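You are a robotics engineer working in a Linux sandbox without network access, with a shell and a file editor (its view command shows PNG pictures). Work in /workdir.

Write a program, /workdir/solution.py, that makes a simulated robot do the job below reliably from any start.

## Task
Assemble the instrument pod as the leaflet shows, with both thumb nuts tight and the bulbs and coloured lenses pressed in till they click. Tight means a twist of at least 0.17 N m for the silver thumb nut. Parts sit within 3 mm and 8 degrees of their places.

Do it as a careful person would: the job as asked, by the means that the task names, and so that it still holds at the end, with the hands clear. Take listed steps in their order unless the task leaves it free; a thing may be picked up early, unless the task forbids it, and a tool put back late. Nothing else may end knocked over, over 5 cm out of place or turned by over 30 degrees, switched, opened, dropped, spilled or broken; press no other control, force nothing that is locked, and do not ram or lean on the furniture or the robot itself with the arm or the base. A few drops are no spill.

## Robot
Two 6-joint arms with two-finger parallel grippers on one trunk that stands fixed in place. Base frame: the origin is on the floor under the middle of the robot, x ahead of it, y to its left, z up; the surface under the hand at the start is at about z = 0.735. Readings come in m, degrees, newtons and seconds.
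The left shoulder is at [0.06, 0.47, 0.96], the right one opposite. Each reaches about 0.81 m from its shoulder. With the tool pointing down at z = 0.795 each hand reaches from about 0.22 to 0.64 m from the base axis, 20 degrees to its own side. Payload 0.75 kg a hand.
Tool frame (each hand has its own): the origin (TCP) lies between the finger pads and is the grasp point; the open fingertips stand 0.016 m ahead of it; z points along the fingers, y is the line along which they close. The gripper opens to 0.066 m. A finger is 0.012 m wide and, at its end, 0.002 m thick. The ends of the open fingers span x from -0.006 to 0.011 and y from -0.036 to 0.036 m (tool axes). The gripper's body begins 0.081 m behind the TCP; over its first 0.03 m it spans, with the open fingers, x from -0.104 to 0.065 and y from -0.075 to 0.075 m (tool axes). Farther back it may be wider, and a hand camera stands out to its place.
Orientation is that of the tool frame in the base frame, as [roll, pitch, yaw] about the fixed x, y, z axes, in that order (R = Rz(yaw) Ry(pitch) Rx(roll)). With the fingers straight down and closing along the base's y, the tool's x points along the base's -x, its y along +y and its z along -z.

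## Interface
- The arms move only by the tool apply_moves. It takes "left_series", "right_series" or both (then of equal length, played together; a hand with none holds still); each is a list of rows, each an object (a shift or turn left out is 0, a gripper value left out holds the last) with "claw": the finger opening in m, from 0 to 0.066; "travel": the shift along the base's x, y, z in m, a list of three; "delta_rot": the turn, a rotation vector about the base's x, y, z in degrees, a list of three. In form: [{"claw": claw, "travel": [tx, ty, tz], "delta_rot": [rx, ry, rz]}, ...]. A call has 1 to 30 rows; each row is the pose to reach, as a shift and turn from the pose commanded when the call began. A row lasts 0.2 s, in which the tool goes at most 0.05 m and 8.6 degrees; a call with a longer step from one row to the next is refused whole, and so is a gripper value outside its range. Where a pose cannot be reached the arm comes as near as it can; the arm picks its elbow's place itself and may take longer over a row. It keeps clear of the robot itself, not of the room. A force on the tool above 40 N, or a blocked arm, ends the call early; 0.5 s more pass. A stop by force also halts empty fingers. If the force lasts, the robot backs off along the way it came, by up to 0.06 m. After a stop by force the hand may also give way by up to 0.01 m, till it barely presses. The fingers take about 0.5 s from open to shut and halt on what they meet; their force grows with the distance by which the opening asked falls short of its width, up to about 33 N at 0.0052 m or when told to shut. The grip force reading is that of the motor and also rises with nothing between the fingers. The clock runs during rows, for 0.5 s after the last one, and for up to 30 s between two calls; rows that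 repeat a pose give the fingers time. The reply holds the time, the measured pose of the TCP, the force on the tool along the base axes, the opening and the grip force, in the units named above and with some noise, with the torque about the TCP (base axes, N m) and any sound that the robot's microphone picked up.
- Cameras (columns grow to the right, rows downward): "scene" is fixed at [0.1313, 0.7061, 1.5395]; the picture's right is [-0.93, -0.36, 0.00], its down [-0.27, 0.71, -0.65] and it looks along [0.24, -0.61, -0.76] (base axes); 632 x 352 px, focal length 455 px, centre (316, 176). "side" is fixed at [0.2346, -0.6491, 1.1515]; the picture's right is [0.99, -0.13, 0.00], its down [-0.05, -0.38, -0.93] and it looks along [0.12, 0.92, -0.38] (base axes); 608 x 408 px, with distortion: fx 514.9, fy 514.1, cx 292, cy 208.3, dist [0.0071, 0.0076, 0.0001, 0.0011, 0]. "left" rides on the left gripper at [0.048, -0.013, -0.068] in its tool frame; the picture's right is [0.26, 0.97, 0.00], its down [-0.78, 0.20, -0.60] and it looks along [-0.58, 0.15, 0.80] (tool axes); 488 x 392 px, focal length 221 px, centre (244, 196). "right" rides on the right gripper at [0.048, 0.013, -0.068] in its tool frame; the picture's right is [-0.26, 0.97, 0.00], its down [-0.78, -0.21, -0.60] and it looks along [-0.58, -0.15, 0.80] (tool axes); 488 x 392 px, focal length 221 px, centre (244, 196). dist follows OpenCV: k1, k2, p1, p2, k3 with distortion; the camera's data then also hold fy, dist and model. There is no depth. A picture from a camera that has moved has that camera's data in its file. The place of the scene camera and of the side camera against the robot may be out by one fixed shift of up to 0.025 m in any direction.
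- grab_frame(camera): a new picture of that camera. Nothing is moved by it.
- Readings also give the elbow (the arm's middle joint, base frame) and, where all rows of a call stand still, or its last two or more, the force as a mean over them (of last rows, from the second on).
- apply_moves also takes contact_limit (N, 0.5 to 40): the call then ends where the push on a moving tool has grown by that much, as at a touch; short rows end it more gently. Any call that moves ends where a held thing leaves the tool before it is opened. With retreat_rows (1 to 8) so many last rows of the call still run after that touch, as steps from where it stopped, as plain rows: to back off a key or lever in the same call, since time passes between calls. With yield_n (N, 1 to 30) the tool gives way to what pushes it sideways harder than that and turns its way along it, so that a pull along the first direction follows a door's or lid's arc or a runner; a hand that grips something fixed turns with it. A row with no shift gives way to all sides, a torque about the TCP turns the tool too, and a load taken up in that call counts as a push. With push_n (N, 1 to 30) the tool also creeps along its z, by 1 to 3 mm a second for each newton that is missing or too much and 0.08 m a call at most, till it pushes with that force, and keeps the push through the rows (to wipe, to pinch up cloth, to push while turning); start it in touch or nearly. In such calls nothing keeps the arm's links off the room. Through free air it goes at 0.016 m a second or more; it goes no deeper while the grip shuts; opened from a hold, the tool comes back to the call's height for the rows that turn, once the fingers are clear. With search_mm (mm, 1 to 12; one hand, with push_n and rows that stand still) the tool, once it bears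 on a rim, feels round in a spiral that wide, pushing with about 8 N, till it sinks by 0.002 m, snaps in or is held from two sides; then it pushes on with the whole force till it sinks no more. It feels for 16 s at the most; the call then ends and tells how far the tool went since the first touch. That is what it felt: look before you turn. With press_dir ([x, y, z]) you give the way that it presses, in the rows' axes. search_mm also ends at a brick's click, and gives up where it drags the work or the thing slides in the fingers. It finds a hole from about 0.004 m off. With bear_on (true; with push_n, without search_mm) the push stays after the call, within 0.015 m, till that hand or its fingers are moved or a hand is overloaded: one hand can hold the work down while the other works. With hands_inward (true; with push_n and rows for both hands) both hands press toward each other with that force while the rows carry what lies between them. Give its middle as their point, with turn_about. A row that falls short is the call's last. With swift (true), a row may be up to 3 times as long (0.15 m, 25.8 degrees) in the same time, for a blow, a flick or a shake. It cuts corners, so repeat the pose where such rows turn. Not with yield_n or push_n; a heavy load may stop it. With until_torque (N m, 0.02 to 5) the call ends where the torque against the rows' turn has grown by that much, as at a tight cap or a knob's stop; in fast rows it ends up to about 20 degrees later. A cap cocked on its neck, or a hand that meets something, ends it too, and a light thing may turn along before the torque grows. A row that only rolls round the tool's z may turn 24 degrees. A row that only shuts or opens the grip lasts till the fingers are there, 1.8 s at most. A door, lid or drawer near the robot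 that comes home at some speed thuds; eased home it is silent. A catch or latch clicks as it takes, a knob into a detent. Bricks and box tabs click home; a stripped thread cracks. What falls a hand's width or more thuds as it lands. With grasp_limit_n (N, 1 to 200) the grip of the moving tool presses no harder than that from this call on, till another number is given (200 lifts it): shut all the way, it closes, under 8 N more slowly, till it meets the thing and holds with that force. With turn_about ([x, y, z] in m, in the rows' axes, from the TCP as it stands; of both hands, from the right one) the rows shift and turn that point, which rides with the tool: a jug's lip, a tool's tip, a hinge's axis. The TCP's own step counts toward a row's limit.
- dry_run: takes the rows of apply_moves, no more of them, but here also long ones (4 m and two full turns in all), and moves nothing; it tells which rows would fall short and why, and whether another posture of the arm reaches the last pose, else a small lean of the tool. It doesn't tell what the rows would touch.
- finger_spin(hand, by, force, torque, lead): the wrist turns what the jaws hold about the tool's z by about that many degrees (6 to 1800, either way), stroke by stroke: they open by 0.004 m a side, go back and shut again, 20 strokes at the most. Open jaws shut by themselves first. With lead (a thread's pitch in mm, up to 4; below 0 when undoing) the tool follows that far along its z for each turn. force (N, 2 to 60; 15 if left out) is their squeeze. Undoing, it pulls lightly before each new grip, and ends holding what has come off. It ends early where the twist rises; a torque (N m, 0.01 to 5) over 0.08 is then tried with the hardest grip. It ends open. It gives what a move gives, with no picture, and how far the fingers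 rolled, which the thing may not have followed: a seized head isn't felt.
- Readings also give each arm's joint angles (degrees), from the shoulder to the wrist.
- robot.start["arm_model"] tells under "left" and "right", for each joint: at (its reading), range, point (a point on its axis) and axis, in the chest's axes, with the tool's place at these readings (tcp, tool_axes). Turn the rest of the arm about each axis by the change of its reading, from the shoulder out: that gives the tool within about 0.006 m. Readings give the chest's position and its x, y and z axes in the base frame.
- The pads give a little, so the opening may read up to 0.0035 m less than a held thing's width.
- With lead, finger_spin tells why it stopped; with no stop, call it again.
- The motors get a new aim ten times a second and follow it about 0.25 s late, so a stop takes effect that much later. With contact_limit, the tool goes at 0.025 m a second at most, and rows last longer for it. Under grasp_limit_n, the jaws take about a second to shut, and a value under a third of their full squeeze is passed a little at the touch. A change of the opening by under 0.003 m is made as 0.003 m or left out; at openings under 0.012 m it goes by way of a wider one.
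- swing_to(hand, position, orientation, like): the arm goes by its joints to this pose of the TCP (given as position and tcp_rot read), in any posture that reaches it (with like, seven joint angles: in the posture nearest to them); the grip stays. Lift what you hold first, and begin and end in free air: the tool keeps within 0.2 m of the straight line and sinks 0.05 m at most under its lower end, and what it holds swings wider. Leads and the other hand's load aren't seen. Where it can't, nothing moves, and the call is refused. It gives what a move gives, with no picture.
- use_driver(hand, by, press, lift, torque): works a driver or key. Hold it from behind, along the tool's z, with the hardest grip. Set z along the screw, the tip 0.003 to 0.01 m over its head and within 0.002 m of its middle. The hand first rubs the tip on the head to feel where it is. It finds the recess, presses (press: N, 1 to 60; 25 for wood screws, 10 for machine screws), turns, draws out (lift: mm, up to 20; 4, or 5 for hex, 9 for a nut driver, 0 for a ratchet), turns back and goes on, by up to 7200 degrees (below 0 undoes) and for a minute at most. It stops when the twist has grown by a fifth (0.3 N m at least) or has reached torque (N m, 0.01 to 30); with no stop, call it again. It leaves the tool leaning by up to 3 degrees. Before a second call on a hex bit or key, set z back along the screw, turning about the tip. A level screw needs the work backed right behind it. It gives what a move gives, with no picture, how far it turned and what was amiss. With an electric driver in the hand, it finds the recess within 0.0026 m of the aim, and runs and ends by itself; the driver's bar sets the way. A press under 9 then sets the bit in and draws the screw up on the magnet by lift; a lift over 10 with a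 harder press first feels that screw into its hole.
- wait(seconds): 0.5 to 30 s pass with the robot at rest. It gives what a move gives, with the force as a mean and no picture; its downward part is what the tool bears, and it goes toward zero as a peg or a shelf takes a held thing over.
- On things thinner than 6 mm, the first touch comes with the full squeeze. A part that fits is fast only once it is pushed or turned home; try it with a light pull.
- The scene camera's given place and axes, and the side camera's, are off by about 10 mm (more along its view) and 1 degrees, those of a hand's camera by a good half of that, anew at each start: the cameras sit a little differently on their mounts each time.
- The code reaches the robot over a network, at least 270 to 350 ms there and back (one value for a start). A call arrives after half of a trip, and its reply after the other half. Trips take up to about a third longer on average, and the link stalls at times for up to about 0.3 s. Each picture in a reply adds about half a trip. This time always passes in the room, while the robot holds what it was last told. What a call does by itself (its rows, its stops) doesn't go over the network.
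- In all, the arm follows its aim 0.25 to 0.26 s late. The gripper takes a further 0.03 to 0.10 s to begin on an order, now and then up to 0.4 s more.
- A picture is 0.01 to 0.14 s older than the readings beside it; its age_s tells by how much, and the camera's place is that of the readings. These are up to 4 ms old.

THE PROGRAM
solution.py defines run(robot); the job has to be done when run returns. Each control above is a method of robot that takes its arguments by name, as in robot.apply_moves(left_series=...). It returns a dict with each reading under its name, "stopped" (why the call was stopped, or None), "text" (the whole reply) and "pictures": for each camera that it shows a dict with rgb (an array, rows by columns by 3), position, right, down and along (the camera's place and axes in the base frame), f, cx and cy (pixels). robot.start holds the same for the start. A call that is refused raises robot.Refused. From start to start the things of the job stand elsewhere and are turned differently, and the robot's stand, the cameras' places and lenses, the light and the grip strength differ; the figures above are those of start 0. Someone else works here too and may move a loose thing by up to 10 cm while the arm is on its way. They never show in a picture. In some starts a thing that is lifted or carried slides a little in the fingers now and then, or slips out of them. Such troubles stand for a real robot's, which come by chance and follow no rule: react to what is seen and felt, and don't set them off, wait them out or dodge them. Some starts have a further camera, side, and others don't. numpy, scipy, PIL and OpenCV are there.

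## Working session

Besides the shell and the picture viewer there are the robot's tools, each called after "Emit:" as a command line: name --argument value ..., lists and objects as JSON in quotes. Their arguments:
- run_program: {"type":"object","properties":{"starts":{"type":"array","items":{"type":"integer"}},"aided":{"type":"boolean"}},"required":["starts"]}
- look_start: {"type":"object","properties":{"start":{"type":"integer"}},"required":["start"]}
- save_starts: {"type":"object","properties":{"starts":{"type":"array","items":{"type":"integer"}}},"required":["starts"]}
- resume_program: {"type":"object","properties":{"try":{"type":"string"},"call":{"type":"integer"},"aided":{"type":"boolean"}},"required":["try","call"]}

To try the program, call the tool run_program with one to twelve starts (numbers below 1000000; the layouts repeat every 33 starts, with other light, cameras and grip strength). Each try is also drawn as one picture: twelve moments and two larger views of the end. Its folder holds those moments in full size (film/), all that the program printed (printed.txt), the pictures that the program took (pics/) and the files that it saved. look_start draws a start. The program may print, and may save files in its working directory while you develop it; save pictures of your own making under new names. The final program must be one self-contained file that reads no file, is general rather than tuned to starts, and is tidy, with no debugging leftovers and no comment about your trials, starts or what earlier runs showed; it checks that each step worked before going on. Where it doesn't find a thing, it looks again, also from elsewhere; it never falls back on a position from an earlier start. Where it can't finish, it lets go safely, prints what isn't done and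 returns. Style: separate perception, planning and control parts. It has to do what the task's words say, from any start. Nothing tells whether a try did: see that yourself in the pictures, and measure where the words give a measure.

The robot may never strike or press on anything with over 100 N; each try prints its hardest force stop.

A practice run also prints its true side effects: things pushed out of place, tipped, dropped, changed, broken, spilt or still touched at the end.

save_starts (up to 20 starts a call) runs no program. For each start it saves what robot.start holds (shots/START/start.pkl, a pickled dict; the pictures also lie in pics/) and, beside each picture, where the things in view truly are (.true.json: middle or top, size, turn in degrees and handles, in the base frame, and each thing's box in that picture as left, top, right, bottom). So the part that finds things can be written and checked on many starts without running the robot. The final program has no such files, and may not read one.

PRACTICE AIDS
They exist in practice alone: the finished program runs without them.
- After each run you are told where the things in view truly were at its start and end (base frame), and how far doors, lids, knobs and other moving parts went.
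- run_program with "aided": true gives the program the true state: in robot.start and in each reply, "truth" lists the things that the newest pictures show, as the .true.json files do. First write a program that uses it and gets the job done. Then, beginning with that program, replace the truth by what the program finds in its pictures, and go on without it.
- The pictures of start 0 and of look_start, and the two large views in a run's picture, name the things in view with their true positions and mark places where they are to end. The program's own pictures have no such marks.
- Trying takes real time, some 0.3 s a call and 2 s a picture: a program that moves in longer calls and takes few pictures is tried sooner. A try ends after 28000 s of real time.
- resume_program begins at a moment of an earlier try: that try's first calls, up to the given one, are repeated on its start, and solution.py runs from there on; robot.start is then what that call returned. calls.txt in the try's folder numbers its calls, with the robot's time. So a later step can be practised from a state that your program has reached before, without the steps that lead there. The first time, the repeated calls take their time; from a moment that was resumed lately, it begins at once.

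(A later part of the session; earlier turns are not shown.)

View /workdir/v/a.png

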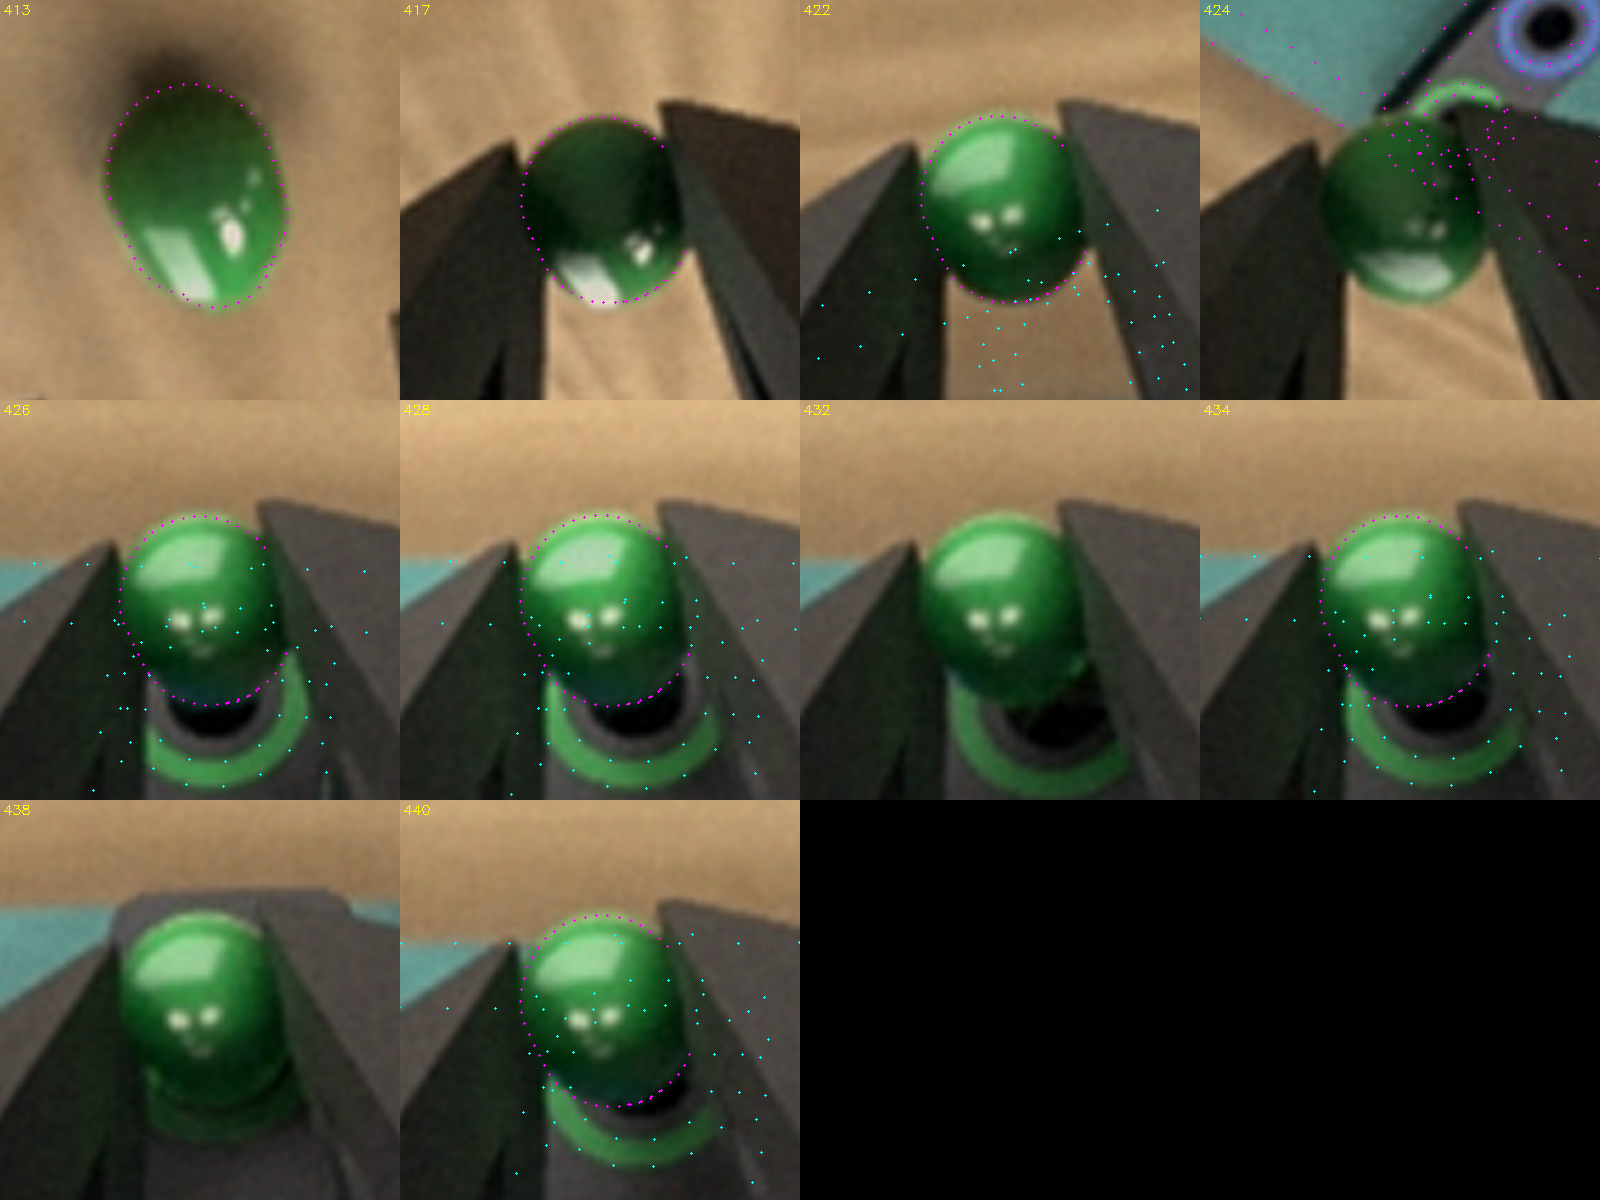

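```bash
cd /workdir; cat src/e_parts.py
```

```text
# ======================================================================================
# Perception: the loose parts. A part's frame has its origin at the end that goes in first and its
# z along its axis; a gauge's x points to its key.
# ======================================================================================

WOOD = np.array([170.0, 138, 98])


def excess(rgb, channel):
    """How far one colour channel stands above the two others."""
    return (rgb[..., channel] - np.delete(rgb, channel, -1).max(-1)) / (rgb[..., channel] + 20)


def neutral(rgb):
    return ramp(abs(warmth(rgb) - 0.045), 0.16, 0.09) * ramp(excess(rgb, 1), 0.15, 0.05)


TINTS = {
    "red": lambda rgb: ramp(excess(rgb, 0), 0.33, 0.48),
    "green": lambda rgb: ramp(excess(rgb, 1), 0.12, 0.28),
    "blue": lambda rgb: ramp(excess(rgb, 2), 0.22, 0.33),
    "brass": lambda rgb: ramp((rgb[..., 1] - rgb[..., 2]) / (rgb[..., 1] + 20), 0.32, 0.45),
    "teal": lambda rgb: ramp((rgb[..., 1] - rgb[..., 0]) / (rgb[..., 1] + 20), 0.27, 0.4) * ramp(excess(rgb, 2), 0.14, 0.07),
    "grey": lambda rgb: neutral(rgb) * ramp(rgb @ LIGHT, 30, 70),
    "pale": lambda rgb: neutral(rgb) * ramp(rgb.min(-1), 95, 135),
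    "black": lambda rgb: ramp(rgb.max(-1), 105, 80) * ramp(abs(warmth(rgb)), 0.2, 0.12),
}


@dataclass
class Solid:
    """A convex piece of a part."""
    corners: np.ndarray
    tint: str = None
    planes: np.ndarray = None

    def __post_init__(self):
        if self.planes is None:
            self.planes = faces(self.corners)

    def moved(self, T):
        return Solid(carry(T, self.corners), self.tint, self.planes @ inv(T))

    def hides(self, points, eye):
        """Whether the solid lies between each point and the eye."""
        height = points @ self.planes[:, :3].T + self.planes[:, 3] + 0.05 * MM
        rate = (eye - points) @ self.planes[:, :3].T
        t = -height / np.where(abs(rate) < 1e-9, 1e-9, rate)
        return np.where(rate < 0, t, 0).max(1) < np.where(rate >= 0, t, 1).min(1)

    def skin(self, step):
        """Points spread over the surface."""
        points = []
        for a, b, c in self.corners[ConvexHull(self.corners).simplices]:
            n = int(max(np.linalg.norm(b - a), np.linalg.norm(c - a), np.linalg.norm(c - b)) / step * 1.5) + 1
            u, v = np.triu_indices(n + 1)
            points.append(a + np.outer(u / n, b - a) + np.outer((v - u) / n, c - a))
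        points = np.vstack(points)
        return points[np.unique(np.round(points / step), axis=0, return_index=True)[1]]


def slab(tint, *layers):
    """A solid from outlines (mm), each given with its height."""
    return Solid(np.vstack([np.c_[outline[0], np.full(len(outline[0]), z)] for z, outline in layers]) * MM, tint)


def lathe(tint, *profile):
    """A round solid from its profile of (height, radius) in mm."""
    return slab(tint, *((z, circle(0, 0, r * 1.003, 32)) for z, r in profile))


def finger_solids(opening):
    return [Solid(corners) for corners in finger_corners(opening)]


def unscreened(view, edges, screens):
    for screen in screens:
        edges = edges.only(~screen.hides(edges.points, view.eye))
    return edges


def outline_edges(view, solid, others, alike, reach):
    """A solid's outline as the camera sees it past the others, and not against those that look alike.

    Its contrast is taken from the picture.
    """
    ring = cv2.convexHull(view.project(solid.corners).astype(np.float32), returnPoints=False)[:, 0]
    corners = solid.corners[np.r_[ring, ring[0]]]
    run = np.r_[0, np.linalg.norm(np.diff(view.project(corners), axis=0), axis=1).cumsum()]
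    at = np.linspace(0, run[-1], int(np.clip(run[-1] / 2, 12, 70)), endpoint=False) + 1e-3
    k = np.clip(np.searchsorted(run, at) - 1, 0, len(ring) - 1)
    along = corners[k + 1] - corners[k]
    points = corners[k] + along * ((at - run[k]) / np.maximum(run[k + 1] - run[k], 1e-6))[:, None]
    normals = unit(np.cross(along, view.eye - points))
    depth = ((points - solid.corners.mean(0)) * normals).sum(1, keepdims=True)
    normals *= np.sign(depth)
    aside = (reach + 1) * view.local(points)[:, 2:] / view.focal
    within, beyond = points - normals * np.minimum(aside, abs(depth)), points + normals * aside
    inner, outer = view.colours(view.project(np.array([within, beyond])))
    hue = unit(inner + outer)
    mix = unit(inner - outer - 0.6 * hue * ((inner - outer) * hue).sum(1, keepdims=True))
    clear = np.ones(len(at), bool)
    for other in alike:
        clear &= ~other.hides(2 * (points + 0.5 * MM * normals) - view.eye, view.eye)
    return unscreened(view, Edges(points, unit(along), normals, mix, np.zeros(len(at))).only(clear), others)


@dataclass(eq=False)
class Kind:
    """What a part looks like: its solids, the tint by which it is spotted, and the marks on its top and bottom."""
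    name: str
    tint: str
    solids: list
    marks: Edges = None
    under_marks: Edges = None
    needle: tuple = None
    outlined: bool = True
    banded: bool = False

    def __post_init__(self):
        self.corners = np.vstack([s.corners for s in self.solids])
        self.skin = np.vstack([s.skin(3.5 * MM) for s in self.solids])
        self.height = self.corners[:, 2].max()
        self.radius = max(s.corners[:, 1].max() for s in self.solids)
        self.middle = self.height / 2 * Z
        self.keyed = self.needle is not None or not self.outlined
        self.lying = shift(self.radius * Z) @ turn(1, np.pi / 2) @ shift(-self.middle)

    @cached_property
    def probes(self):
        """A few points just under the surface of each solid."""
        step = max(self.radius, self.height / 2) / 3
        return [(s.tint, s.skin(step) - 0.6 * MM * unit(s.skin(step) - s.corners.mean(0))) for s in self.solids]

    def edges(self, view, pose, reach, screens=()):
        solids, parts = [s.moved(pose) for s in self.solids] if self.outlined else [], []
        for solid in solids:
            others = [s for s in solids if s is not solid]
            parts.append(outline_edges(view, solid, [*others, *screens], [] if self.banded else others, reach))
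        for marks, up in ((self.marks, pose[:3, 2]), (self.under_marks, -pose[:3, 2])):
            if marks:
                marks = marks.moved(pose)
                rays = unit(view.eye - marks.points)
                plain = (rays @ up > 0.3) & ((marks.facing <= 0) | ((rays * marks.normals).sum(1) > 0.3))
                parts.append(unscreened(view, marks.only(plain), screens))
        return joined(parts)

    def fit(self, views, pose, prior, reaches=(4, 3, 2, 2), screens=()):
        return fit_shape(views, lambda view, T, reach: self.edges(view, T, reach, screens), pose, prior, reaches,
                         self.middle)


def lens_kind(tint):
    return Kind(tint + " lens", tint, [lathe(tint, (0, 3.2), (1.5, 4.25), (7, 4.25)),
                                       lathe(tint, (7, 6.3), (14.5, 6.05), (16.7, 5.2), (17.8, 3.3))])


def gauge_kind(name, body, angle, length):
    needle = joined([line_edges((3, 0.6 * side, DIAL), (length, 0.6 * side, DIAL), side * Y, RED, length)
                     for side in (1, -1)])
    solids = [lathe("grey", (0, body), (27, body)), lathe("grey", (27, body + 1.8), (29, body + 1.8)),
              lathe("pale", (29, body - 1.95), (33.7, body - 1.95)),
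              Solid(box_corners((body - 1, body + 4.3), (-3, 3), (5.5, 13.5)), "black")]
    hub = flat_edges(circle(0, 0, 1.9, 10), DIAL + 0.5, -LIGHT)
    return Kind(name, "pale", solids, needle.moved(turn(2, angle)) + hub, needle=(angle, length))


DIAL = 32.8
BULB = Kind("bulb", "pale", [lathe("brass", (0, 2.3), (2, 3.7), (7.5, 3.75)), lathe("grey", (7.5, 6), (15.6, 6)),
                             lathe("pale", (16.4, 5), (23.5, 5), (26.7, 2.8))], banded=True)
LENSES = {tint: lens_kind(tint) for tint in COLLARS}
NUT = Kind("thumb nut", "pale", [lathe("grey", (0, 8.7), (3, 8.7)), lathe("grey", (3, 12.1), (12.8, 12.1))],
           flat_edges(circle(0, 0, 12.1, 30), 12.8, LIGHT, 1) + flat_edges(circle(0, 0, 2.9, 20), 12.8, -LIGHT),
           flat_edges(circle(0, 0, 2.9, 20), 0, -LIGHT))
GAUGES = (gauge_kind("speedometer", 27, 125 * DEG, 19), gauge_kind("fuel gauge", 17.9, 60 * DEG, 11))
FASCIA = Kind("fascia", "teal", [slab("teal", *((z, rounded_box(*POD_OUTLINE, 8)) for z in (0, FASCIA_TOP))),
                                 slab("black", *((z, rounded_box(*BAR, 4, 20)) for z in (FASCIA_TOP, BAR_TOP)))],
              FASCIA_EDGES, outlined=False)


@dataclass(eq=False)
class Part:
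    """A part, its pose, whether it rests level, and its pose in the pod's frame once it has been fitted."""
    kind: Kind
    pose: np.ndarray
    steady: bool = True
    seat: np.ndarray = None

    @property
    def middle(self):
        return carry(self.pose, self.kind.middle)

    @property
    def solids(self):
        return [s.moved(self.pose) for s in self.kind.solids]


# ======================================================================================
# Perception: finding the parts
# ======================================================================================

WORK_AREA = Grid((-0.21, 0.245), (-0.43, 0.43), 0.002)


def masked(view, solids):
    return View(view.rgb, view.focal, view.centre, view.pose, view.hidden | silhouette(view, [s.corners for s in solids], 1))


def spots(views, kind, count):
    """The likeliest places of a kind of part: where its tint stands out from what is around."""
    large = kind.radius > 0.015
    image = mosaic(views, WORK_AREA, 0.028 if large else 0.003, lambda rgb: TINTS[kind.tint](rgb)[..., None])[..., 0]
    width = (0.55 * kind.radius if large else 0.005) / WORK_AREA.step
    score = cv2.GaussianBlur(image, (0, 0), width) - cv2.GaussianBlur(image, (0, 0), 2.5 * width)
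    found = []
    while len(found) < count and score.max() > 0.05:
        row, column = np.unravel_index(score.argmax(), score.shape)
        cv2.circle(score, (int(column), int(row)), int(3.5 * width), 0, -1)
        found.append(np.r_[WORK_AREA.place(row, column), 0])
    return found


def best_views(views, point, count):
    """The views that show a place most sharply and in full."""
    ring = point + np.c_[circle(0, 0, 0.015, 8)[0], np.zeros(8)]
    rays = np.array([v.eye - point for v in views])
    merit = [v.sees(ring).mean() ** 3 for v in views] * np.maximum(unit(rays)[:, 2] - 0.4, 0) / (rays ** 2).sum(1)
    return [views[k] for k in np.argsort(-merit)[:count] if merit[k] > 0.1 * merit.max()]


def attitudes(kind):
    """The turns in which a part may lie, and whether each is one in which it rests on a level top."""
    if kind.keyed:
        tilts = {0: True, 9: False, 17: False, 90: True}
    elif kind is NUT:
        tilts = {0: True, 90: True, 180: True, **{t: False for t in (25, 50, 68, 112, 130, 155)}}
    else:
        tilts = {90: True, 180: True, 0: True, 65: False, 115: False}
    turns = [(turn(2, yaw * DEG) @ turn(1, tilt * DEG), steady) for tilt, steady in tilts.items()
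             for yaw in (range(0, 360, 15 if steady else 30) if tilt % 180 else [0])]
    return np.array([T for T, _ in turns]), np.array([steady for _, steady in turns])


def tint_share(views, kind, poses):
    """For each pose, how much of the part falls on the right tints in the pictures."""
    totals, counts = np.zeros((2, len(kind.probes), len(poses)))
    for total, count, (tint, probes) in zip(totals, counts, kind.probes):
        points = probes @ np.swapaxes(poses[:, :3, :3], 1, 2) + poses[:, None, :3, 3]
        for view in views:
            seen = view.sees(points)
            total += (TINTS[tint](view.colours(view.project(points))) * seen).sum(1)
            count += 0.7 * seen.sum(1) + 0.3 * len(probes)
    return totals.sum(0) / counts.sum(0) * (1 if kind.keyed else ramp((totals / counts).min(0), -0.2, 0.3))


def isolation(views, kind, pose):
    """How little of the part's tint there is right around it in the pictures."""
    shares = []
    for view in views:
        inner, outer = (silhouette(view, [carry(pose, kind.corners)], grow) for grow in (2, 6))
        around = view.rgb[outer & ~inner & ~view.hidden]
        shares.append(TINTS[kind.tint](around).mean() if len(around) else 0)
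    return ramp(np.mean(shares), 0.75, 0.1)


def needle_turn(views, kind, pose):
    """How far a gauge is turned about its axis from the given pose, by its red needle."""
    angle, length = kind.needle
    turns = np.arange(-180, 180, 2) * DEG
    rays = turn(2, angle + turns)[:, None, :3, 0] * np.linspace(3, length, 12)[:, None] + DIAL * Z
    points = carry(pose, rays * MM)
    redness = sum((v.colours(v.project(points)) @ RED) * v.sees(points) for v in views)
    return turns[gaussian_filter1d(np.sort(redness)[:, :8].mean(1), 1, mode="wrap").argmax()]


def settled(kind, poses, floor):
    """The poses raised or lowered until the part just touches the floor."""
    points = np.vstack([p for _, p in kind.probes]) @ np.swapaxes(poses[:, :3, :3], 1, 2) + poses[:, None, :3, 3]
    return shift(((floor(points) - points[..., 2]).max(1, keepdims=True) + 0.5 * MM) * Z) @ poses


def resting_prior(steady):
    return spread([4 * MM, 4 * MM, (1 if steady else 4) * MM], [DEG, DEG, 15 * DEG] if steady else 15 * DEG)


@dataclass
class Sighting:
    pose: np.ndarray
    steady: bool
    score: float


def refine(views, kind, pose, steady):
    """Fits a resting part's edges from a pose that is nearly right, and scores the result from 0 to 1."""
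    if kind is FASCIA:
        fit = kind.fit(views, pose, resting_prior(steady), (10, 7, 5, 3, 2, 2))
        return Sighting(fit.pose, steady, fit.share - 0.05 * (not steady))
    fit = kind.fit(views, pose, resting_prior(steady), (6, 4, 3, 2, 2))
    if kind.needle:
        fit = kind.fit(views, fit.pose @ turn(2, needle_turn(views, kind, fit.pose)), resting_prior(steady))
    score = np.sqrt(fit.share * tint_share(views, kind, fit.pose[None])[0]) * isolation(views, kind, fit.pose)
    return Sighting(fit.pose, steady, score - 0.05 * (not steady))


def recognise(views, kind, spot, floor, tries=4):
    """The pose near a spot in which a part best explains the pictures."""
    turns, steady = attitudes(kind)
    poses = shift(spot) @ turns @ shift(-kind.middle)
    for step in (max(4 * MM, kind.radius / 4), 1.5 * MM):
        moves = shift([(x, y, 0) for x in np.arange(-2, 3) * step for y in np.arange(-2, 3) * step])
        tried = settled(kind, (moves[None] @ poses[:, None]).reshape(-1, 4, 4), floor)
        shares = tint_share(views, kind, tried).reshape(len(poses), -1)
        poses, share = tried.reshape(len(poses), -1, 4, 4)[np.arange(len(poses)), shares.argmax(1)], shares.max(1)
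    share, found = share - 0.04 * ~steady + (kind is NUT) * (abs(turns[:, 2, 2]) > 0.99), []
    while len(found) < tries and share.max() > 0.3:
        k = share.argmax()
        found.append(refine(views, kind, poses[k], steady[k]))
        alike = turns[:, :3, 2] @ turns[k, :3, 2] > np.cos((12 if kind.keyed else 35) * DEG)
        share[alike & (steady == steady[k])] = 0
    return max(found, key=lambda s: s.score, default=Sighting(poses[0], True, 0))


def find_fascia(views):
    def pattern(p):
        d = box_distance(p, *POD_OUTLINE)
        holes = [np.hypot(p[..., 0], p[..., 1] - y * MM) < r * MM for y, r in FASCIA_HOLES]
        plate = (d < 0) & ~np.any([*holes, box_distance(p, *BAR) < 0], 0)
        return np.where(plate, 1.0, -1.0 * (d < 12))

    grid = Grid(WORK_AREA.x, WORK_AREA.y, 0.003)
    image = mosaic(views, grid, FASCIA_TOP * MM, lambda rgb: 2 * TINTS["teal"](rgb)[..., None] - 1)[..., 0]
    _, pose = best_placement(image, grid, pattern, 0.135, np.arange(0, 360, 4) * DEG)
    views = best_views(views, pose[:3, 3], 4) or views
    return max((refine(views, FASCIA, pose @ turn(2, yaw), steady) for yaw in (0, np.pi) for steady in (True, False)),
               key=lambda s: s.score)


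def rough_pod(views, covered):
    """The pod's pose to within a few millimetres, by its dark back or by the fascia that covers it."""
    if covered:
        tint, height = "teal", COVER * MM
    else:
        tint, height = "black", 0.01
    grid = Grid((-0.16, 0.18), (-0.26, 0.26), 0.003)
    image = mosaic(views, grid, height, lambda rgb: 2 * TINTS[tint](rgb)[..., None] - 1)[..., 0]

    def pattern(p):
        d = box_distance(p, *POD_OUTLINE)
        return np.where(d < 0, 1.0, -1.5 * (d < 15))

    return best_placement(image, grid, pattern, 0.135, np.arange(-45, 46, 3) * DEG)[1]


def find_parts(views, kind, count, floor):
    """Up to count parts of a kind, the surest first."""
    if kind is FASCIA:
        found = [find_fascia(views)]
    else:
        close = [(spot, best_views(views, spot, 3)) for spot in spots(views, kind, count + 5)]
        found = [recognise(near, kind, spot, floor, 4 if kind is NUT else 2) for spot, near in close if near]
    parts = []
    for sighting in sorted(found, key=lambda s: -s.score):
        part = Part(kind, sighting.pose, sighting.steady)
        if sighting.score > 0.45 and all(np.linalg.norm(part.middle - p.middle) > 1.6 * kind.radius for p in parts):
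            parts.append(part)
    return parts[:count]


class Scene:
    """What is known of the pod and the parts."""
    POD_BOX = slab("black", *((z, rounded_box(*POD_OUTLINE, 8)) for z in (0, POD_RIM)))

    def __init__(self):
        self.pod = self.pod_as_seen = np.eye(4)
        self.parts = []

    def fitted(self, *kinds):
        return [p for p in self.parts if p.seat is not None and (not kinds or p.kind in kinds)]

    def loose(self, *kinds):
        return [p for p in self.parts if p.seat is None and (not kinds or p.kind in kinds)]

    def floor_for(self, part=None):
        """A function that gives the height at which a part would come to rest over some points."""
        tops = [(shift(np.array([x, y, 0]) * MM), (0, 0, *RACK_HALF), 10) for x, y, _ in RACKS]
        tops.append((self.pod, POD_OUTLINE, POD_FLOOR))
        for other in (p for p in self.parts if p is not part):
            if other.kind is FASCIA:
                tops += [(other.pose, POD_OUTLINE, FASCIA_TOP), (other.pose, BAR, BAR_TOP)]
            elif other.kind in GAUGES and other.seat is not None:
                tops.append((other.pose, (0, 0, *[other.kind.radius / MM] * 3), other.kind.height / MM))

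        def floor(points):
            height = floor_height(points)
            for pose, outline, top in tops:
                over = box_distance(carry(inv(pose), points), *outline) < -1
                height = np.where(over, np.maximum(height, pose[2, 3] + top * MM), height)
            return height

        return floor

    def pod_edges(self, view, pose, _=None):
        """The edges of the pod, or of the fascia on it, that the fitted parts don't hide from a camera."""
        covers = self.fitted(FASCIA)
        edges = FASCIA_EDGES.moved(covers[0].seat) if covers else POD_EDGES
        screens = [s.moved(pose @ p.seat) for p in self.fitted(*((NUT, *LENSES.values()) if covers else ()))
                   for s in p.kind.solids]
        return unscreened(view, from_above(view, edges.moved(pose)), screens)

    def dials_in_place(self, view):
        """Checks the pod's place by the gauges' dials, all that shows of it through the holes of a held fascia."""
        if not self.fitted(*GAUGES):
            return True
        dials = joined([(p.kind.marks + flat_edges(circle(0, 0, p.kind.radius / MM - 5.2, 40), DIAL + 0.7, LIGHT))
                        .moved(p.seat) for p in self.fitted(*GAUGES)])
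        fit = fit_shape([view], rigid(dials), self.pod, spread([5 * MM, 5 * MM, 0.3 * MM], 0.2 * DEG), (9, 6, 4, 3, 2))
        return fit.expected < 20 or (fit.share > 0.45 and np.linalg.norm(gap(self.pod, fit.pose)[:2]) < 6 * MM)

    def shows_pod(self, view):
        """How many of the pod's edge samples the view takes in."""
        return view.sees(self.pod_edges(view, self.pod).points).sum()

    def see_pod(self, views, guess=None):
        """Updates the pod's pose if the pictures show it. As seen, it carries the errors of the arm that saw it."""
        prior = spread([5 * MM, 5 * MM, MM], [0.3 * DEG, 0.3 * DEG, 3 * DEG])
        fit = fit_shape(views, self.pod_edges, self.pod if guess is None else guess, prior, (12, 8, 6, 4, 3, 2, 2))
        if fit.share < 0.55 or fit.good < 30:
            return False
        self.pod, self.pod_as_seen = level([*fit.pose[:2, 3], 0], yaw_of(fit.pose)), fit.pose
        for part in self.fitted():
            part.pose = self.pod @ part.seat
        return True

    def take_stock(self, views, wanted, inside_pod=False):
        """Finds loose parts until there are as many of each kind as wanted, if the pictures show them."""
        known = [s for p in self.parts if not (inside_pod and p.kind is FASCIA) for s in p.solids]
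        views = [masked(v, known + ([] if inside_pod else [self.POD_BOX.moved(self.pod)])) for v in views]
        for kind, count in wanted.items():
            missing = count - sum(p.kind is kind for p in self.parts)
            found = find_parts(views, kind, missing, self.floor_for()) if missing else []
            self.parts += found
            views = [masked(v, [s for p in found for s in p.solids]) for v in views] if found else views


def see_held(view, mount, held, opening):
    """Fits a held part's pose in the tool frame. It may have slid between the fingers, or more rarely turned."""
    view, fingers = View(view.rgb, view.focal, view.centre, mount), finger_solids(opening)
    spin = np.r_[0, 0, 0, held.pose[:3, 2]] * 2 * DEG

    def fit(slide, metres, degrees, reaches):
        scatter = np.diag(np.r_[np.multiply(metres, MM), np.multiply(degrees, DEG)] ** 2) + np.outer(spin, spin)
        return held.kind.fit([view], shift(slide * MM) @ held.pose, np.linalg.inv(scatter), reaches, fingers)

    snug = fit(0 * Z, (1.5, 0.5, 1), (0.3, 0.3, 0.3), (4, 3, 2, 2))
    if snug.share > 0.8:
        return snug
    far = (9, 7, 5, 4, 3, 2, 2)
    others = [(fit(slide, (4, 1, 4), (0.3, 0.3, 0.3), far), 0.08) for slide in (0 * Z, 4 * Z, 3 * X, -3 * X)]
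    others.append((fit(0 * Z, (4, 1, 4), (3, 8, 3), far), 0.2))
    return max((snug, 0), *others, key=lambda option: option[0].share - option[1]
               - 15 * np.linalg.norm(carry(option[0].pose, held.kind.middle) - held.middle))[0]


def hidden_by_hand(view, opening, held):
    """Mask of what the fingers and the held part hide from a camera that is posed in the tool frame."""
    mask = silhouette(view, [solid.corners for solid in held.solids] if held else [], 4)
    if held and held.kind is FASCIA:
        holes = [np.c_[circle(0, y, r - 2.5, 24)[0], np.full(24, FASCIA_TOP)] * MM for y, r in FASCIA_HOLES]
        mask &= ~silhouette(view, [carry(held.pose, hole) for hole in holes])
    return mask | silhouette(view, finger_corners(opening), 4)


def stands_at(view, kind, pose):
    """Whether the top of a bulb or a lens shows its tint where the pose puts it."""
    points = carry(pose, np.c_[circle(0, 0, 2.5, 12)[0] * MM, np.full(12, kind.height - 2.5 * MM)])[None]
    return (TINTS[kind.tint](view.colours(view.project(points))) * view.sees(points)).mean() > 0.7
```

```bash
cd /workdir; awk '/^\[441 /,/^\[480 /' runs/018_start6/log.txt | cut -c1-200 | head -36; echo; awk '/^\[329 /,/^\[399 /' runs/018_start19/log.txt | cut -c1-220 | head -50
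```

```text
[441 798s] PICK fuel gauge left final -30/-30 cost 0.7 open 51/51
[446 804s]   pick share 0.94 [-0.1 -0.0 2.0 0.8 0.3 1.1]
[447 808s]   settle [0.9 -0.6 1.1 -0.1 0.0 0.1]
[450 812s]   held 0.89/98 [0.4 0.1 -1.2 0.3 -0.1 -0.9] open 37.4
[455 820s]   held 0.86/95 [0.4 -0.1 -0.5 0.3 -0.0 -0.7] open 37.4
[455 820s]   pod 0.98/97 [-0.0 -0.3 0.1 0.1 -0.1 -0.1]
[457 823s]   held 0.87/96 [0.0 0.0 -0.1 -0.1 -0.1 -0.0] open 37.4
[457 823s]   pod 0.89/95 [-0.0 -0.2 -0.2 -0.0 -0.1 0.0]
[460 829s]   settle [0.8 0.5 1.7 0.0 -0.2 0.0]
[462 833s]   push 3 [0.4 0.7 0.3 0.1 -0.1 0.1] [-2 3 0]
[464 837s]   push 3 [1.5 -0.1 2.6 -0.1 -0.4 -0.1] [1 -2 1]
[464 837s]   height 2.7
[465 837s]   truth gauge [3 -53 22] t2 y0; pod [-4 6] -1
[467 840s]   held 0.89/98 [-0.1 0.1 0.0 0.1 -0.1 -0.3] open 37.4
[467 840s]   pod 0.95/102 [0.7 -0.8 -0.5 0.0 -0.0 0.1]
[470 846s]   settle [0.8 -0.9 0.0 -0.1 -0.1 -0.1]
[473 851s]   push 3 [1.4 -0.1 3.0 -0.1 -0.4 -0.0] [-2 4 3]
[473 851s]   height 3.0
[474 851s]   truth gauge [2 -53 22] t1 y4; pod [-3 6] 0
[476 854s]   held 0.89/98 [0.1 -0.1 -0.2 -0.0 -0.1 0.0] open 37.4
[476 854s]   pod 0.99/107 [0.2 -0.4 -0.4 -0.0 -0.1 0.1]
[479 860s]   settle [-0.0 -0.5 0.4 -0.1 -0.1 -0.1]
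[481 863s]   push 3 [0.7 -0.9 3.9 -0.4 -0.2 -0.1] [-0 1 1]
[481 863s]   height 9.9
[482 863s]   truth gauge [1 -55 29] t2 y-6; pod [-3 6] 0
[484 866s]   held 0.89/98 [-0.0 0.0 0.1 0.1 -0.0 -0.2] open 37.4
[484 866s]   pod 0.96/104 [0.1 0.0 -0.2 -0.0 -0.0 0.0]
[487 872s]   settle [-0.6 0.1 -0.5 0.2 -0.1 -0.3]
[489 875s]   push 3 [0.3 -0.6 1.7 -0.2 -0.1 0.0] [0 -1 0]
[491 879s]   push 3 [1.2 -0.9 3.3 -0.1 -0.4 -0.1] [1 -1 4]
[491 879s]   height 3.3
[492 879s]   truth gauge [1 -52 23] t2 y-7; pod [-2 3] 0
[494 881s]   held 0.89/98 [-0.0 0.0 -0.0 -0.0 -0.0 -0.1] open 37.4
[494 881s]   pod 0.94/99 [0.7 -1.8 -0.2 -0.0 -0.0 -0.0]
[497 888s]   settle [0.7 -0.6 0.1 -0.1 -0.1 -0.3]
[499 891s]   push 3 [0.8 -0.1 1.3 -0.1 -0.1 -0.1] [2 -3 -0]

[329 575s]   FAILED in fit swing_to was refused: it found no way there; nothing moved
[329 575s] GAVE UP 2 swing_to was refused: it found no way there; nothing moved
[329 575s] CK 3
[329 575s] SEAT speedometer (0, 45, 3)
[339 590s] LOSE speedometer [41 164 18]
[346 601s] stock fasci[118 0 14] t1 fuel [75 266 20] t1 bulb[-9 248 7] t89 thumb[92 -265 7] t1 thumb[129 -181 5] t0 green[21 -287 8] t90 blue [-121 -202 7] t90 red l[64 -133 6] t90 speed[-22 178 18] t0
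[346 601s]   FAILED in inspect the speedometer was not where it had been
[346 601s]   FAILED in fit the speedometer was not where it had been
[346 601s] PRINT Trying again: the speedometer was not where it had been
[346 601s] SEAT speedometer (0, 45, 3)
[350 609s]   inspect speedometer left [-22 178 19] 0.89/t1 0.89/t1 0.84/t1u 0.84/t1u 0.84/t1u views 2
[351 613s] PICK speedometer left final -16/-15 cost 0.1 open 66/66
[356 621s]   pick share 0.98 [1.0 -0.0 -1.0 0.2 0.8 -0.5]
[358 626s]   settle [-0.4 0.0 -0.1 -0.1 -0.0 -0.3]
[361 630s]   held 0.88/97 [-1.0 0.1 4.1 -0.3 0.0 0.5] open 55.3
[367 640s]   held 0.86/94 [-0.1 -0.1 0.5 -0.0 0.1 -0.3] open 55.3
[367 640s]   pod 0.98/96 [-1.6 0.0 -0.2 0.0 0.0 0.5]
[369 643s]   held 0.97/106 [0.1 -0.0 -0.5 0.0 -0.1 -0.3] open 55.3
[369 643s]   pod 0.97/111 [0.4 -0.7 -0.3 0.1 0.1 -0.1]
[371 647s]   settle [0.2 0.2 0.5 0.1 0.0 0.1]
[374 653s]   push 3 [0.8 -0.7 2.0 -0.3 -0.2 -0.0] [2 -0 2]
[374 653s]   height 2.0
[375 653s]   truth speedometer [2 45 22] t1 y-1; pod [-5 -2] 2
[376 655s]   push 1 [0.1 -0.1 0.1 -0.1 0.0 0.1] [-0 -0 -2]
[381 663s]   pod 0.86/237 [1.6 -0.3 -0.2 -0.1 -0.1 0.5]
[381 663s]   sits score 0.85 [-1.0 1.5 4.8 1.9 0.6 0.4]
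[381 663s]   sits False
[381 663s]   truth speedometer [2 45 21] t0 y-1; pod [-5 -2] 2
[383 666s]   pod 0.84/239 [-1.4 0.3 -0.7 0.1 -0.1 -0.4]
[383 666s]   sits score 0.86 [-2.2 -0.6 5.5 -0.0 0.6 0.4]
[383 666s]   sits False
[383 666s]   truth speedometer [2 45 21] t0 y-1; pod [-5 -2] 2
[386 670s]   pod 0.90/270 [0.4 -0.3 -0.3 0.0 0.0 0.1]
[386 670s]   sits score 0.82 [0.7 1.4 4.0 1.7 0.7 -1.0]
[386 670s]   sits False
[386 670s]   truth speedometer [2 45 21] t0 y-1; pod [-5 -2] 2
[386 670s] LOSE speedometer [-6 44 20]
[393 680s] stock fasci[118 0 14] t1 fuel [75 266 20] t1 bulb[-9 248 7] t89 thumb[92 -265 7] t1 thumb[129 -181 5] t0 green[21 -287 8] t90 blue [-121 -202 7] t90 red l[64 -133 6] t90
[393 680s] stock fasci[118 0 14] t1 fuel [75 266 20] t1 bulb[-9 248 7] t89 thumb[92 -265 7] t1 thumb[129 -181 5] t0 green[21 -287 8] t90 blue [-121 -202 7] t90 red l[64 -133 6] t90 speed[-6 44 23] t2
[393 680s]   FAILED in fit the speedometer did not stay in its place
[393 680s] PRINT Trying again: the speedometer did not stay in its place
[393 680s] SEAT speedometer (0, 45, 3)
[397 692s]   inspect speedometer left [-7 44 22] 0.82/t1 0.82/t1 0.77/t1u 0.60/t91 0.56/t90 views 2
[398 695s] PICK speedometer left final -14/-15 cost 0.1 open 66/66
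[401 698s]   pick share 0.99 [0.7 -0.9 -0.2 -0.5 0.5 -0.2]
[402 702s]   settle [-0.3 0.6 0.7 -0.1 -0.0 -0.0]
[405 706s]   held 0.88/99 [0.4 -0.1 0.2 -0.0 0.2 -0.1] open 55.3
[407 708s]   held 0.89/101 [0.0 -0.0 -0.0 0.1 0.2 -0.1] open 55.3
[407 708s]   pod 0.97/92 [-1.2 1.5 -1.1 0.0 0.0 0.6]
[409 711s]   held 0.94/106 [0.0 0.1 -0.2 0.0 0.2 0.1] open 55.3
```

```bash
cd /workdir; cat src/b_edges.py; cat ed.py
```

```text
# ======================================================================================
# Perception: cameras and edge measurement
# ======================================================================================

LIGHT = np.array([0.3, 0.5, 0.2])
WARM = np.array([1.0, 0.0, -1.0])
RED = np.array([1.0, -0.5, -0.5])
GREEN = np.array([-0.6, 1.1, -0.5])
BLUE = np.array([-0.5, -0.5, 1.0])


@dataclass
class View:
    """A picture with the pose of its camera and a mask of what the hand hides."""
    rgb: np.ndarray
    focal: float
    centre: np.ndarray
    pose: np.ndarray
    hidden: np.ndarray = None

    @property
    def eye(self):
        return self.pose[:3, 3]

    def local(self, points):
        return (np.asarray(points) - self.eye) @ self.pose[:3, :3]

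    def project(self, points):
        c = self.local(points)
        return self.centre + self.focal * c[..., :2] / np.maximum(c[..., 2:], 1e-3)

    def rays(self, pixels):
        c = (np.asarray(pixels, float) - self.centre) / self.focal
        return np.concatenate([c, np.ones_like(c[..., :1])], -1) @ self.pose[:3, :3].T

    def on_plane(self, pixels, z):
        d = self.rays(pixels)
        return self.eye + d * (z - self.eye[2]) / np.minimum(d[..., 2:], -1e-3)

    def sees(self, points, margin=3):
        uv = self.project(points)
        size = np.array(self.rgb.shape[1::-1])
        inside = np.all((uv > margin) & (uv < size - 1 - margin), -1) & (self.local(points)[..., 2] > 0.01)
        if self.hidden is None:
            return inside
        u, v = np.moveaxis(np.clip(uv, 0, size - 1).astype(int), -1, 0)
        return inside & ~self.hidden[v, u]

    def colours(self, pixels):
        pixels = pixels.astype(np.float32)
        return cv2.remap(self.rgb, pixels[..., 0], pixels[..., 1], cv2.INTER_CUBIC,
                         borderMode=cv2.BORDER_REPLICATE)


@dataclass
class Edges:
    """Samples along the edges of a thing. Crossing an edge along its normal, the colour mix falls.

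    facing is +1 or -1 for samples that count only where the normal points to or away from the camera.
    """
    points: np.ndarray
    tangents: np.ndarray
    normals: np.ndarray
    mix: np.ndarray
    facing: np.ndarray

    def moved(self, T):
        R = T[:3, :3].T
        return Edges(carry(T, self.points), self.tangents @ R, self.normals @ R, self.mix, self.facing)

    def only(self, keep):
        return Edges(*(a[keep] for a in vars(self).values()))

    def __add__(self, other):
        return Edges(*(np.concatenate(p) for p in zip(vars(self).values(), vars(other).values())))


def joined(parts):
    return sum(parts[1:], parts[0])


def flat_edges(outline, z, mix, facing=0):
    """Edges of a level outline (mm) at height z (mm); the colour mix is higher inside it."""
    points, normals = (np.c_[a, np.zeros(len(a))] for a in outline)
    n = len(points)
    return Edges((points + z * Z) * MM, np.cross(Z, normals), normals, np.tile(mix, (n, 1)), np.full(n, facing))


def line_edges(a, b, normal, mix, n):
    """Edges along a straight line from a to b (mm)."""
    a, b = np.array(a, float), np.array(b, float)
    points = a + (b - a) * (np.arange(n)[:, None] + 0.5) / n
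    return Edges(points * MM, *(np.tile(v, (n, 1)) for v in (unit(b - a), normal, mix)), np.zeros(n))


def circle(x, y, radius, n, start=0, end=360):
    a = (start + (np.arange(n) + 0.5) / n * (end - start)) * DEG
    normals = np.c_[np.cos(a), np.sin(a)]
    return (x, y) + radius * normals, normals


def rounded_box(x, y, half_x, half_y, corner, step):
    """Outline of a rectangle with round corners, sampled about every step."""
    pieces = []
    for sign in (1, -1):
        for axis, (across, along) in enumerate(((half_x, half_y), (half_y, half_x))):
            n = max(1, round(2 * (along - corner) / step))
            t = ((np.arange(n) + 0.5) / n * 2 - 1) * (along - corner)
            normal = sign * np.eye(2)[axis]
            pieces.append((across * normal + t[:, None] * np.eye(2)[1 - axis], np.tile(normal, (n, 1))))
    for k, (sx, sy) in enumerate(((1, 1), (-1, 1), (-1, -1), (1, -1))):
        pieces.append(circle(sx * (half_x - corner), sy * (half_y - corner), corner,
                             int(1.6 * corner / step), 90 * k, 90 * k + 90))
    return np.vstack([p for p, _ in pieces]) + (x, y), np.vstack([n for _, n in pieces])


@dataclass
class Matches:
    """Edge samples matched in a picture: how far off each is (px), and how a shift would change that."""
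    index: np.ndarray
    points: np.ndarray
    offset: np.ndarray
    slope: np.ndarray
    weight: np.ndarray
    expected: int

    def rows(self, centre):
        """Change of each sample's place across its edge for a twist about the centre."""
        return np.hstack([self.slope, np.cross(self.points - centre, self.slope)])

    def good(self, within=0.8):
        return int((abs(self.offset) < within).sum())

    def share(self, within=0.8):
        return self.good(within) / max(self.expected, 1)


def match_edges(view, edges, reach, least=2.5):
    """Looks for each edge sample within reach (px) of where it is expected."""
    front = ((view.eye - edges.points) * edges.normals).sum(1)
    index = np.flatnonzero(view.sees(edges.points) & (edges.facing * front >= 0))
    if not len(index):
        return Matches(index, np.zeros((0, 3)), np.zeros(0), np.zeros((0, 3)), np.zeros(0), 0)
    e = edges.only(index)
    uv = view.project(e.points)
    across = unit(view.project(e.points + 1e-4 * e.tangents) - uv)[:, ::-1] * (1, -1)
    across *= np.sign(((view.project(e.points + 1e-4 * e.normals) - uv) * across).sum(1))[:, None]
    s = np.arange(-reach - 2, reach + 2.01, 0.5)
    profile = (view.colours(uv[:, None] + across[:, None] * s[:, None]) * e.mix[:, None]).sum(2)
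    fall = -2 * gaussian_filter1d(profile, 2 * max(0.6, reach / 5), axis=1, order=1)
    peak = (fall >= np.roll(fall, 1, 1)) & (fall > np.roll(fall, -1, 1)) & (abs(s) < reach + 1)
    score = fall * peak * np.exp(-0.5 * (s / (0.8 * reach)) ** 2)
    k, n = np.clip(score.argmax(1), 1, len(s) - 2), np.arange(len(uv))
    before, top, after = fall[n, k - 1], fall[n, k], fall[n, k + 1]
    offset = s[k] + 0.25 * (before - after) / np.minimum(before - 2 * top + after, -1e-6)
    keep = (score[n, k] > 0) & (top > least)
    depth = view.local(e.points)[:, 2:]
    slope = np.c_[across * view.focal, -((uv - view.centre) * across).sum(1)] / depth @ view.pose[:3, :3].T
    return Matches(index[keep], e.points[keep], offset[keep], slope[keep],
                   np.minimum(top[keep] / 10, 1), len(index))


def robust_step(A, offset, weight, scale, prior, pull):
    """Weighted least squares that discounts outliers; prior is an information matrix pulling to pull."""
    step = np.zeros(A.shape[1])
    for width in (2 * scale, scale, scale):
        w = weight / (1 + ((offset - A @ step) / width) ** 2) / EDGE_NOISE ** 2
        information = A.T @ (A * w[:, None])
        step = np.linalg.solve(information + prior, A.T @ (w * offset) + prior @ pull)
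    return step, information


EDGE_NOISE = 0.7
def sub(f,a,b):
    import glob
    f=glob.glob('/workdir/src/%s_*.py'%f)[0] if len(f)==1 else f
    s=open(f).read();assert s.count(a)==1,(f,a[:60],s.count(a));open(f,'w').write(s.replace(a,b))
def between(f,a,z,b):
    "replaces from a up to (not including) z"
    import glob
    f=glob.glob('/workdir/src/%s_*.py'%f)[0] if len(f)==1 else f
    s=open(f).read();assert s.count(a)==1,(f,a[:60],s.count(a));i=s.index(a);j=s.index(z,i+len(a)) if z else len(s);open(f,'w').write(s[:i]+b+s[j:])
```

```bash
cd /workdir; awk '/^\[208 /,/^\[273 /' runs/018_start6/log.txt | cut -c1-150 | grep -v "pod 0\|settle" | head -42; echo;  awk '/^\[63 /,/^\[120 /' runs/018_start19/log.txt | grep "held\|height\|truth\|push [23][0-9]"| cut -c1-150 | head -24
```

```text
[208 390s] PICK bulb left final 44/-45 cost 0.9 open 24/24
[215 400s]   pick share 0.79 [-0.8 -0.3 -1.2 0.3 -0.5 2.7]
[219 408s]   held 0.67/41 [-0.2 0.2 0.8 0.0 -0.0 -0.0] open 10.7
[224 415s]   held 0.82/49 [0.2 0.1 -0.2 0.0 -0.1 -0.1] open 10.7
[226 418s]   held 0.77/46 [-0.1 0.0 0.1 -0.0 -0.1 -0.0] open 10.7
[231 428s]   push 3 [-0.6 -0.5 0.2 -0.0 -0.2 -0.2] [-1 0 0]
[231 428s]   height 1.7
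[232 428s]   truth bulb [-0 -8 21] t2 y-180; bulb [26 -8 18] t0 y-105; pod [-2 1] 0
[233 430s]   push 6 [-0.9 0.0 0.1 -0.0 -0.2 -0.3] [1 1 6]
[234 431s]   push 9 [-0.8 0.3 0.0 0.0 -0.1 -0.2] [0 -0 8]
[235 432s]   push 12 [-0.6 0.2 -0.0 -0.2 -0.2 -0.0] [1 -0 12]
[236 434s]   push 15 [-0.6 0.2 0.1 -0.1 -0.2 -0.2] [1 -0 14]
[237 435s]   push 18 [-0.4 0.2 0.1 -0.2 -0.1 -0.4] [-0 1 18]
[238 437s]   push 21 [-0.2 0.6 -0.0 0.0 -0.1 -0.4] [-0 0 20]
[239 438s]   push 24 [-0.3 1.0 -1.2 0.0 -0.2 -0.4] [1 -1 22]
[240 440s]   push 27 [-0.3 1.3 -1.2 0.1 0.1 -0.1] [3 -3 24]
[241 441s]   push 30 [-0.4 2.0 -2.0 0.4 -0.4 -0.5] [2 -2 25]
[242 443s]   push 33 [-0.4 2.5 -2.5 0.5 -0.4 -0.5] [1 -2 28]
[243 446s]   push 11 [-0.5 0.1 -1.3 0.1 -0.0 -0.2] [1 -2 10]
[244 448s]   push 1 [0.2 -0.7 0.5 -0.3 -0.0 0.0] [2 -2 -0]
[246 450s]   held 0.84/53 [1.9 0.4 0.5 0.2 0.1 -0.1] open 10.7
[250 458s]   push 3 [0.7 -0.2 -0.1 -0.1 -0.1 0.1] [1 -2 0]
[250 458s]   height 1.5
[251 458s]   truth bulb [1 -8 24] t4 y179; bulb [25 -9 18] t0 y-105; pod [-2 3] 0
[252 460s]   push 6 [-0.8 2.0 -1.9 0.2 -0.1 -0.0] [-2 2 5]
[253 461s]   push 9 [-0.9 2.7 -2.4 0.4 0.0 0.0] [0 0 6]
[254 463s]   push 12 [-0.7 2.5 -2.6 0.4 -0.0 -0.4] [-2 3 11]
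[255 464s]   push 15 [-0.6 2.6 -2.8 0.3 0.1 -0.2] [-0 2 14]
[256 466s]   push 18 [-0.5 2.6 -2.8 0.3 -0.0 -0.2] [-2 2 18]
[257 467s]   push 21 [-0.5 2.6 -2.6 0.5 0.1 -0.3] [-2 2 20]
[258 468s]   push 24 [-0.5 2.7 -2.7 0.4 0.0 -0.2] [-1 1 23]
[259 470s]   push 27 [-0.4 3.0 -2.7 0.4 0.1 -0.1] [0 1 27]
[260 471s]   push 30 [-0.3 2.9 -2.5 0.4 -0.1 -0.4] [-1 2 29]
[261 473s]   push 33 [-0.4 2.9 -2.7 0.4 -0.2 -0.5] [-2 4 33]
[262 476s]   push 11 [-0.4 0.2 -0.9 0.1 -0.1 -0.0] [3 -3 8]
[263 478s]   push 1 [-0.1 -0.3 0.0 0.0 0.1 0.0] [1 -0 0]
[273 498s]   FAILED in fit the bulb did not click

[73 128s]   held 0.79/45 [-0.5 -0.1 -0.8 -0.1 -0.1 0.2] open 10.9
[76 134s]   held 0.86/49 [0.2 0.1 -0.5 0.0 -0.1 0.0] open 10.9
[78 137s]   held 0.79/46 [-0.0 0.0 -0.0 0.0 0.0 -0.1] open 10.9
[81 143s]   height 0.5
[82 143s]   truth bulb [25 -8 19] t1 y-90; pod [-0 0] 0
[88 153s]   push 21 [-0.6 0.2 0.1 0.2 0.1 -0.1] [-2 -0 21]
[89 155s]   push 24 [-1.0 0.1 0.1 0.2 0.2 -0.2] [-3 -4 26]
[90 156s]   push 27 [-1.3 0.1 0.2 0.2 0.2 -0.4] [-3 -3 29]
[91 158s]   push 30 [-1.4 0.2 0.1 0.4 0.3 -0.5] [-4 -2 33]
[92 159s]   push 33 [-1.9 0.3 0.1 0.3 0.2 -0.4] [-4 -1 34]
[96 166s]   held 0.72/42 [0.0 -0.0 -0.0 -0.0 0.0 -0.0] open 10.9
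[99 173s]   height 0.6
[100 173s]   truth bulb [25 -8 19] t0 y-91; pod [-2 -1] 1
[106 183s]   push 21 [-0.9 -0.1 0.2 0.1 0.2 -0.3] [-2 -4 23]
[107 184s]   push 24 [-1.0 -0.2 0.1 0.3 0.1 -0.3] [-2 -2 24]
[108 186s]   push 27 [-1.2 -0.2 0.1 0.3 0.1 -0.4] [-4 -3 31]
[109 188s]   push 30 [-1.5 -0.1 -0.1 0.3 0.2 -0.4] [-2 -2 32]
[110 189s]   push 33 [-1.9 -0.3 -0.1 0.2 0.2 -0.4] [2 0 30]
```

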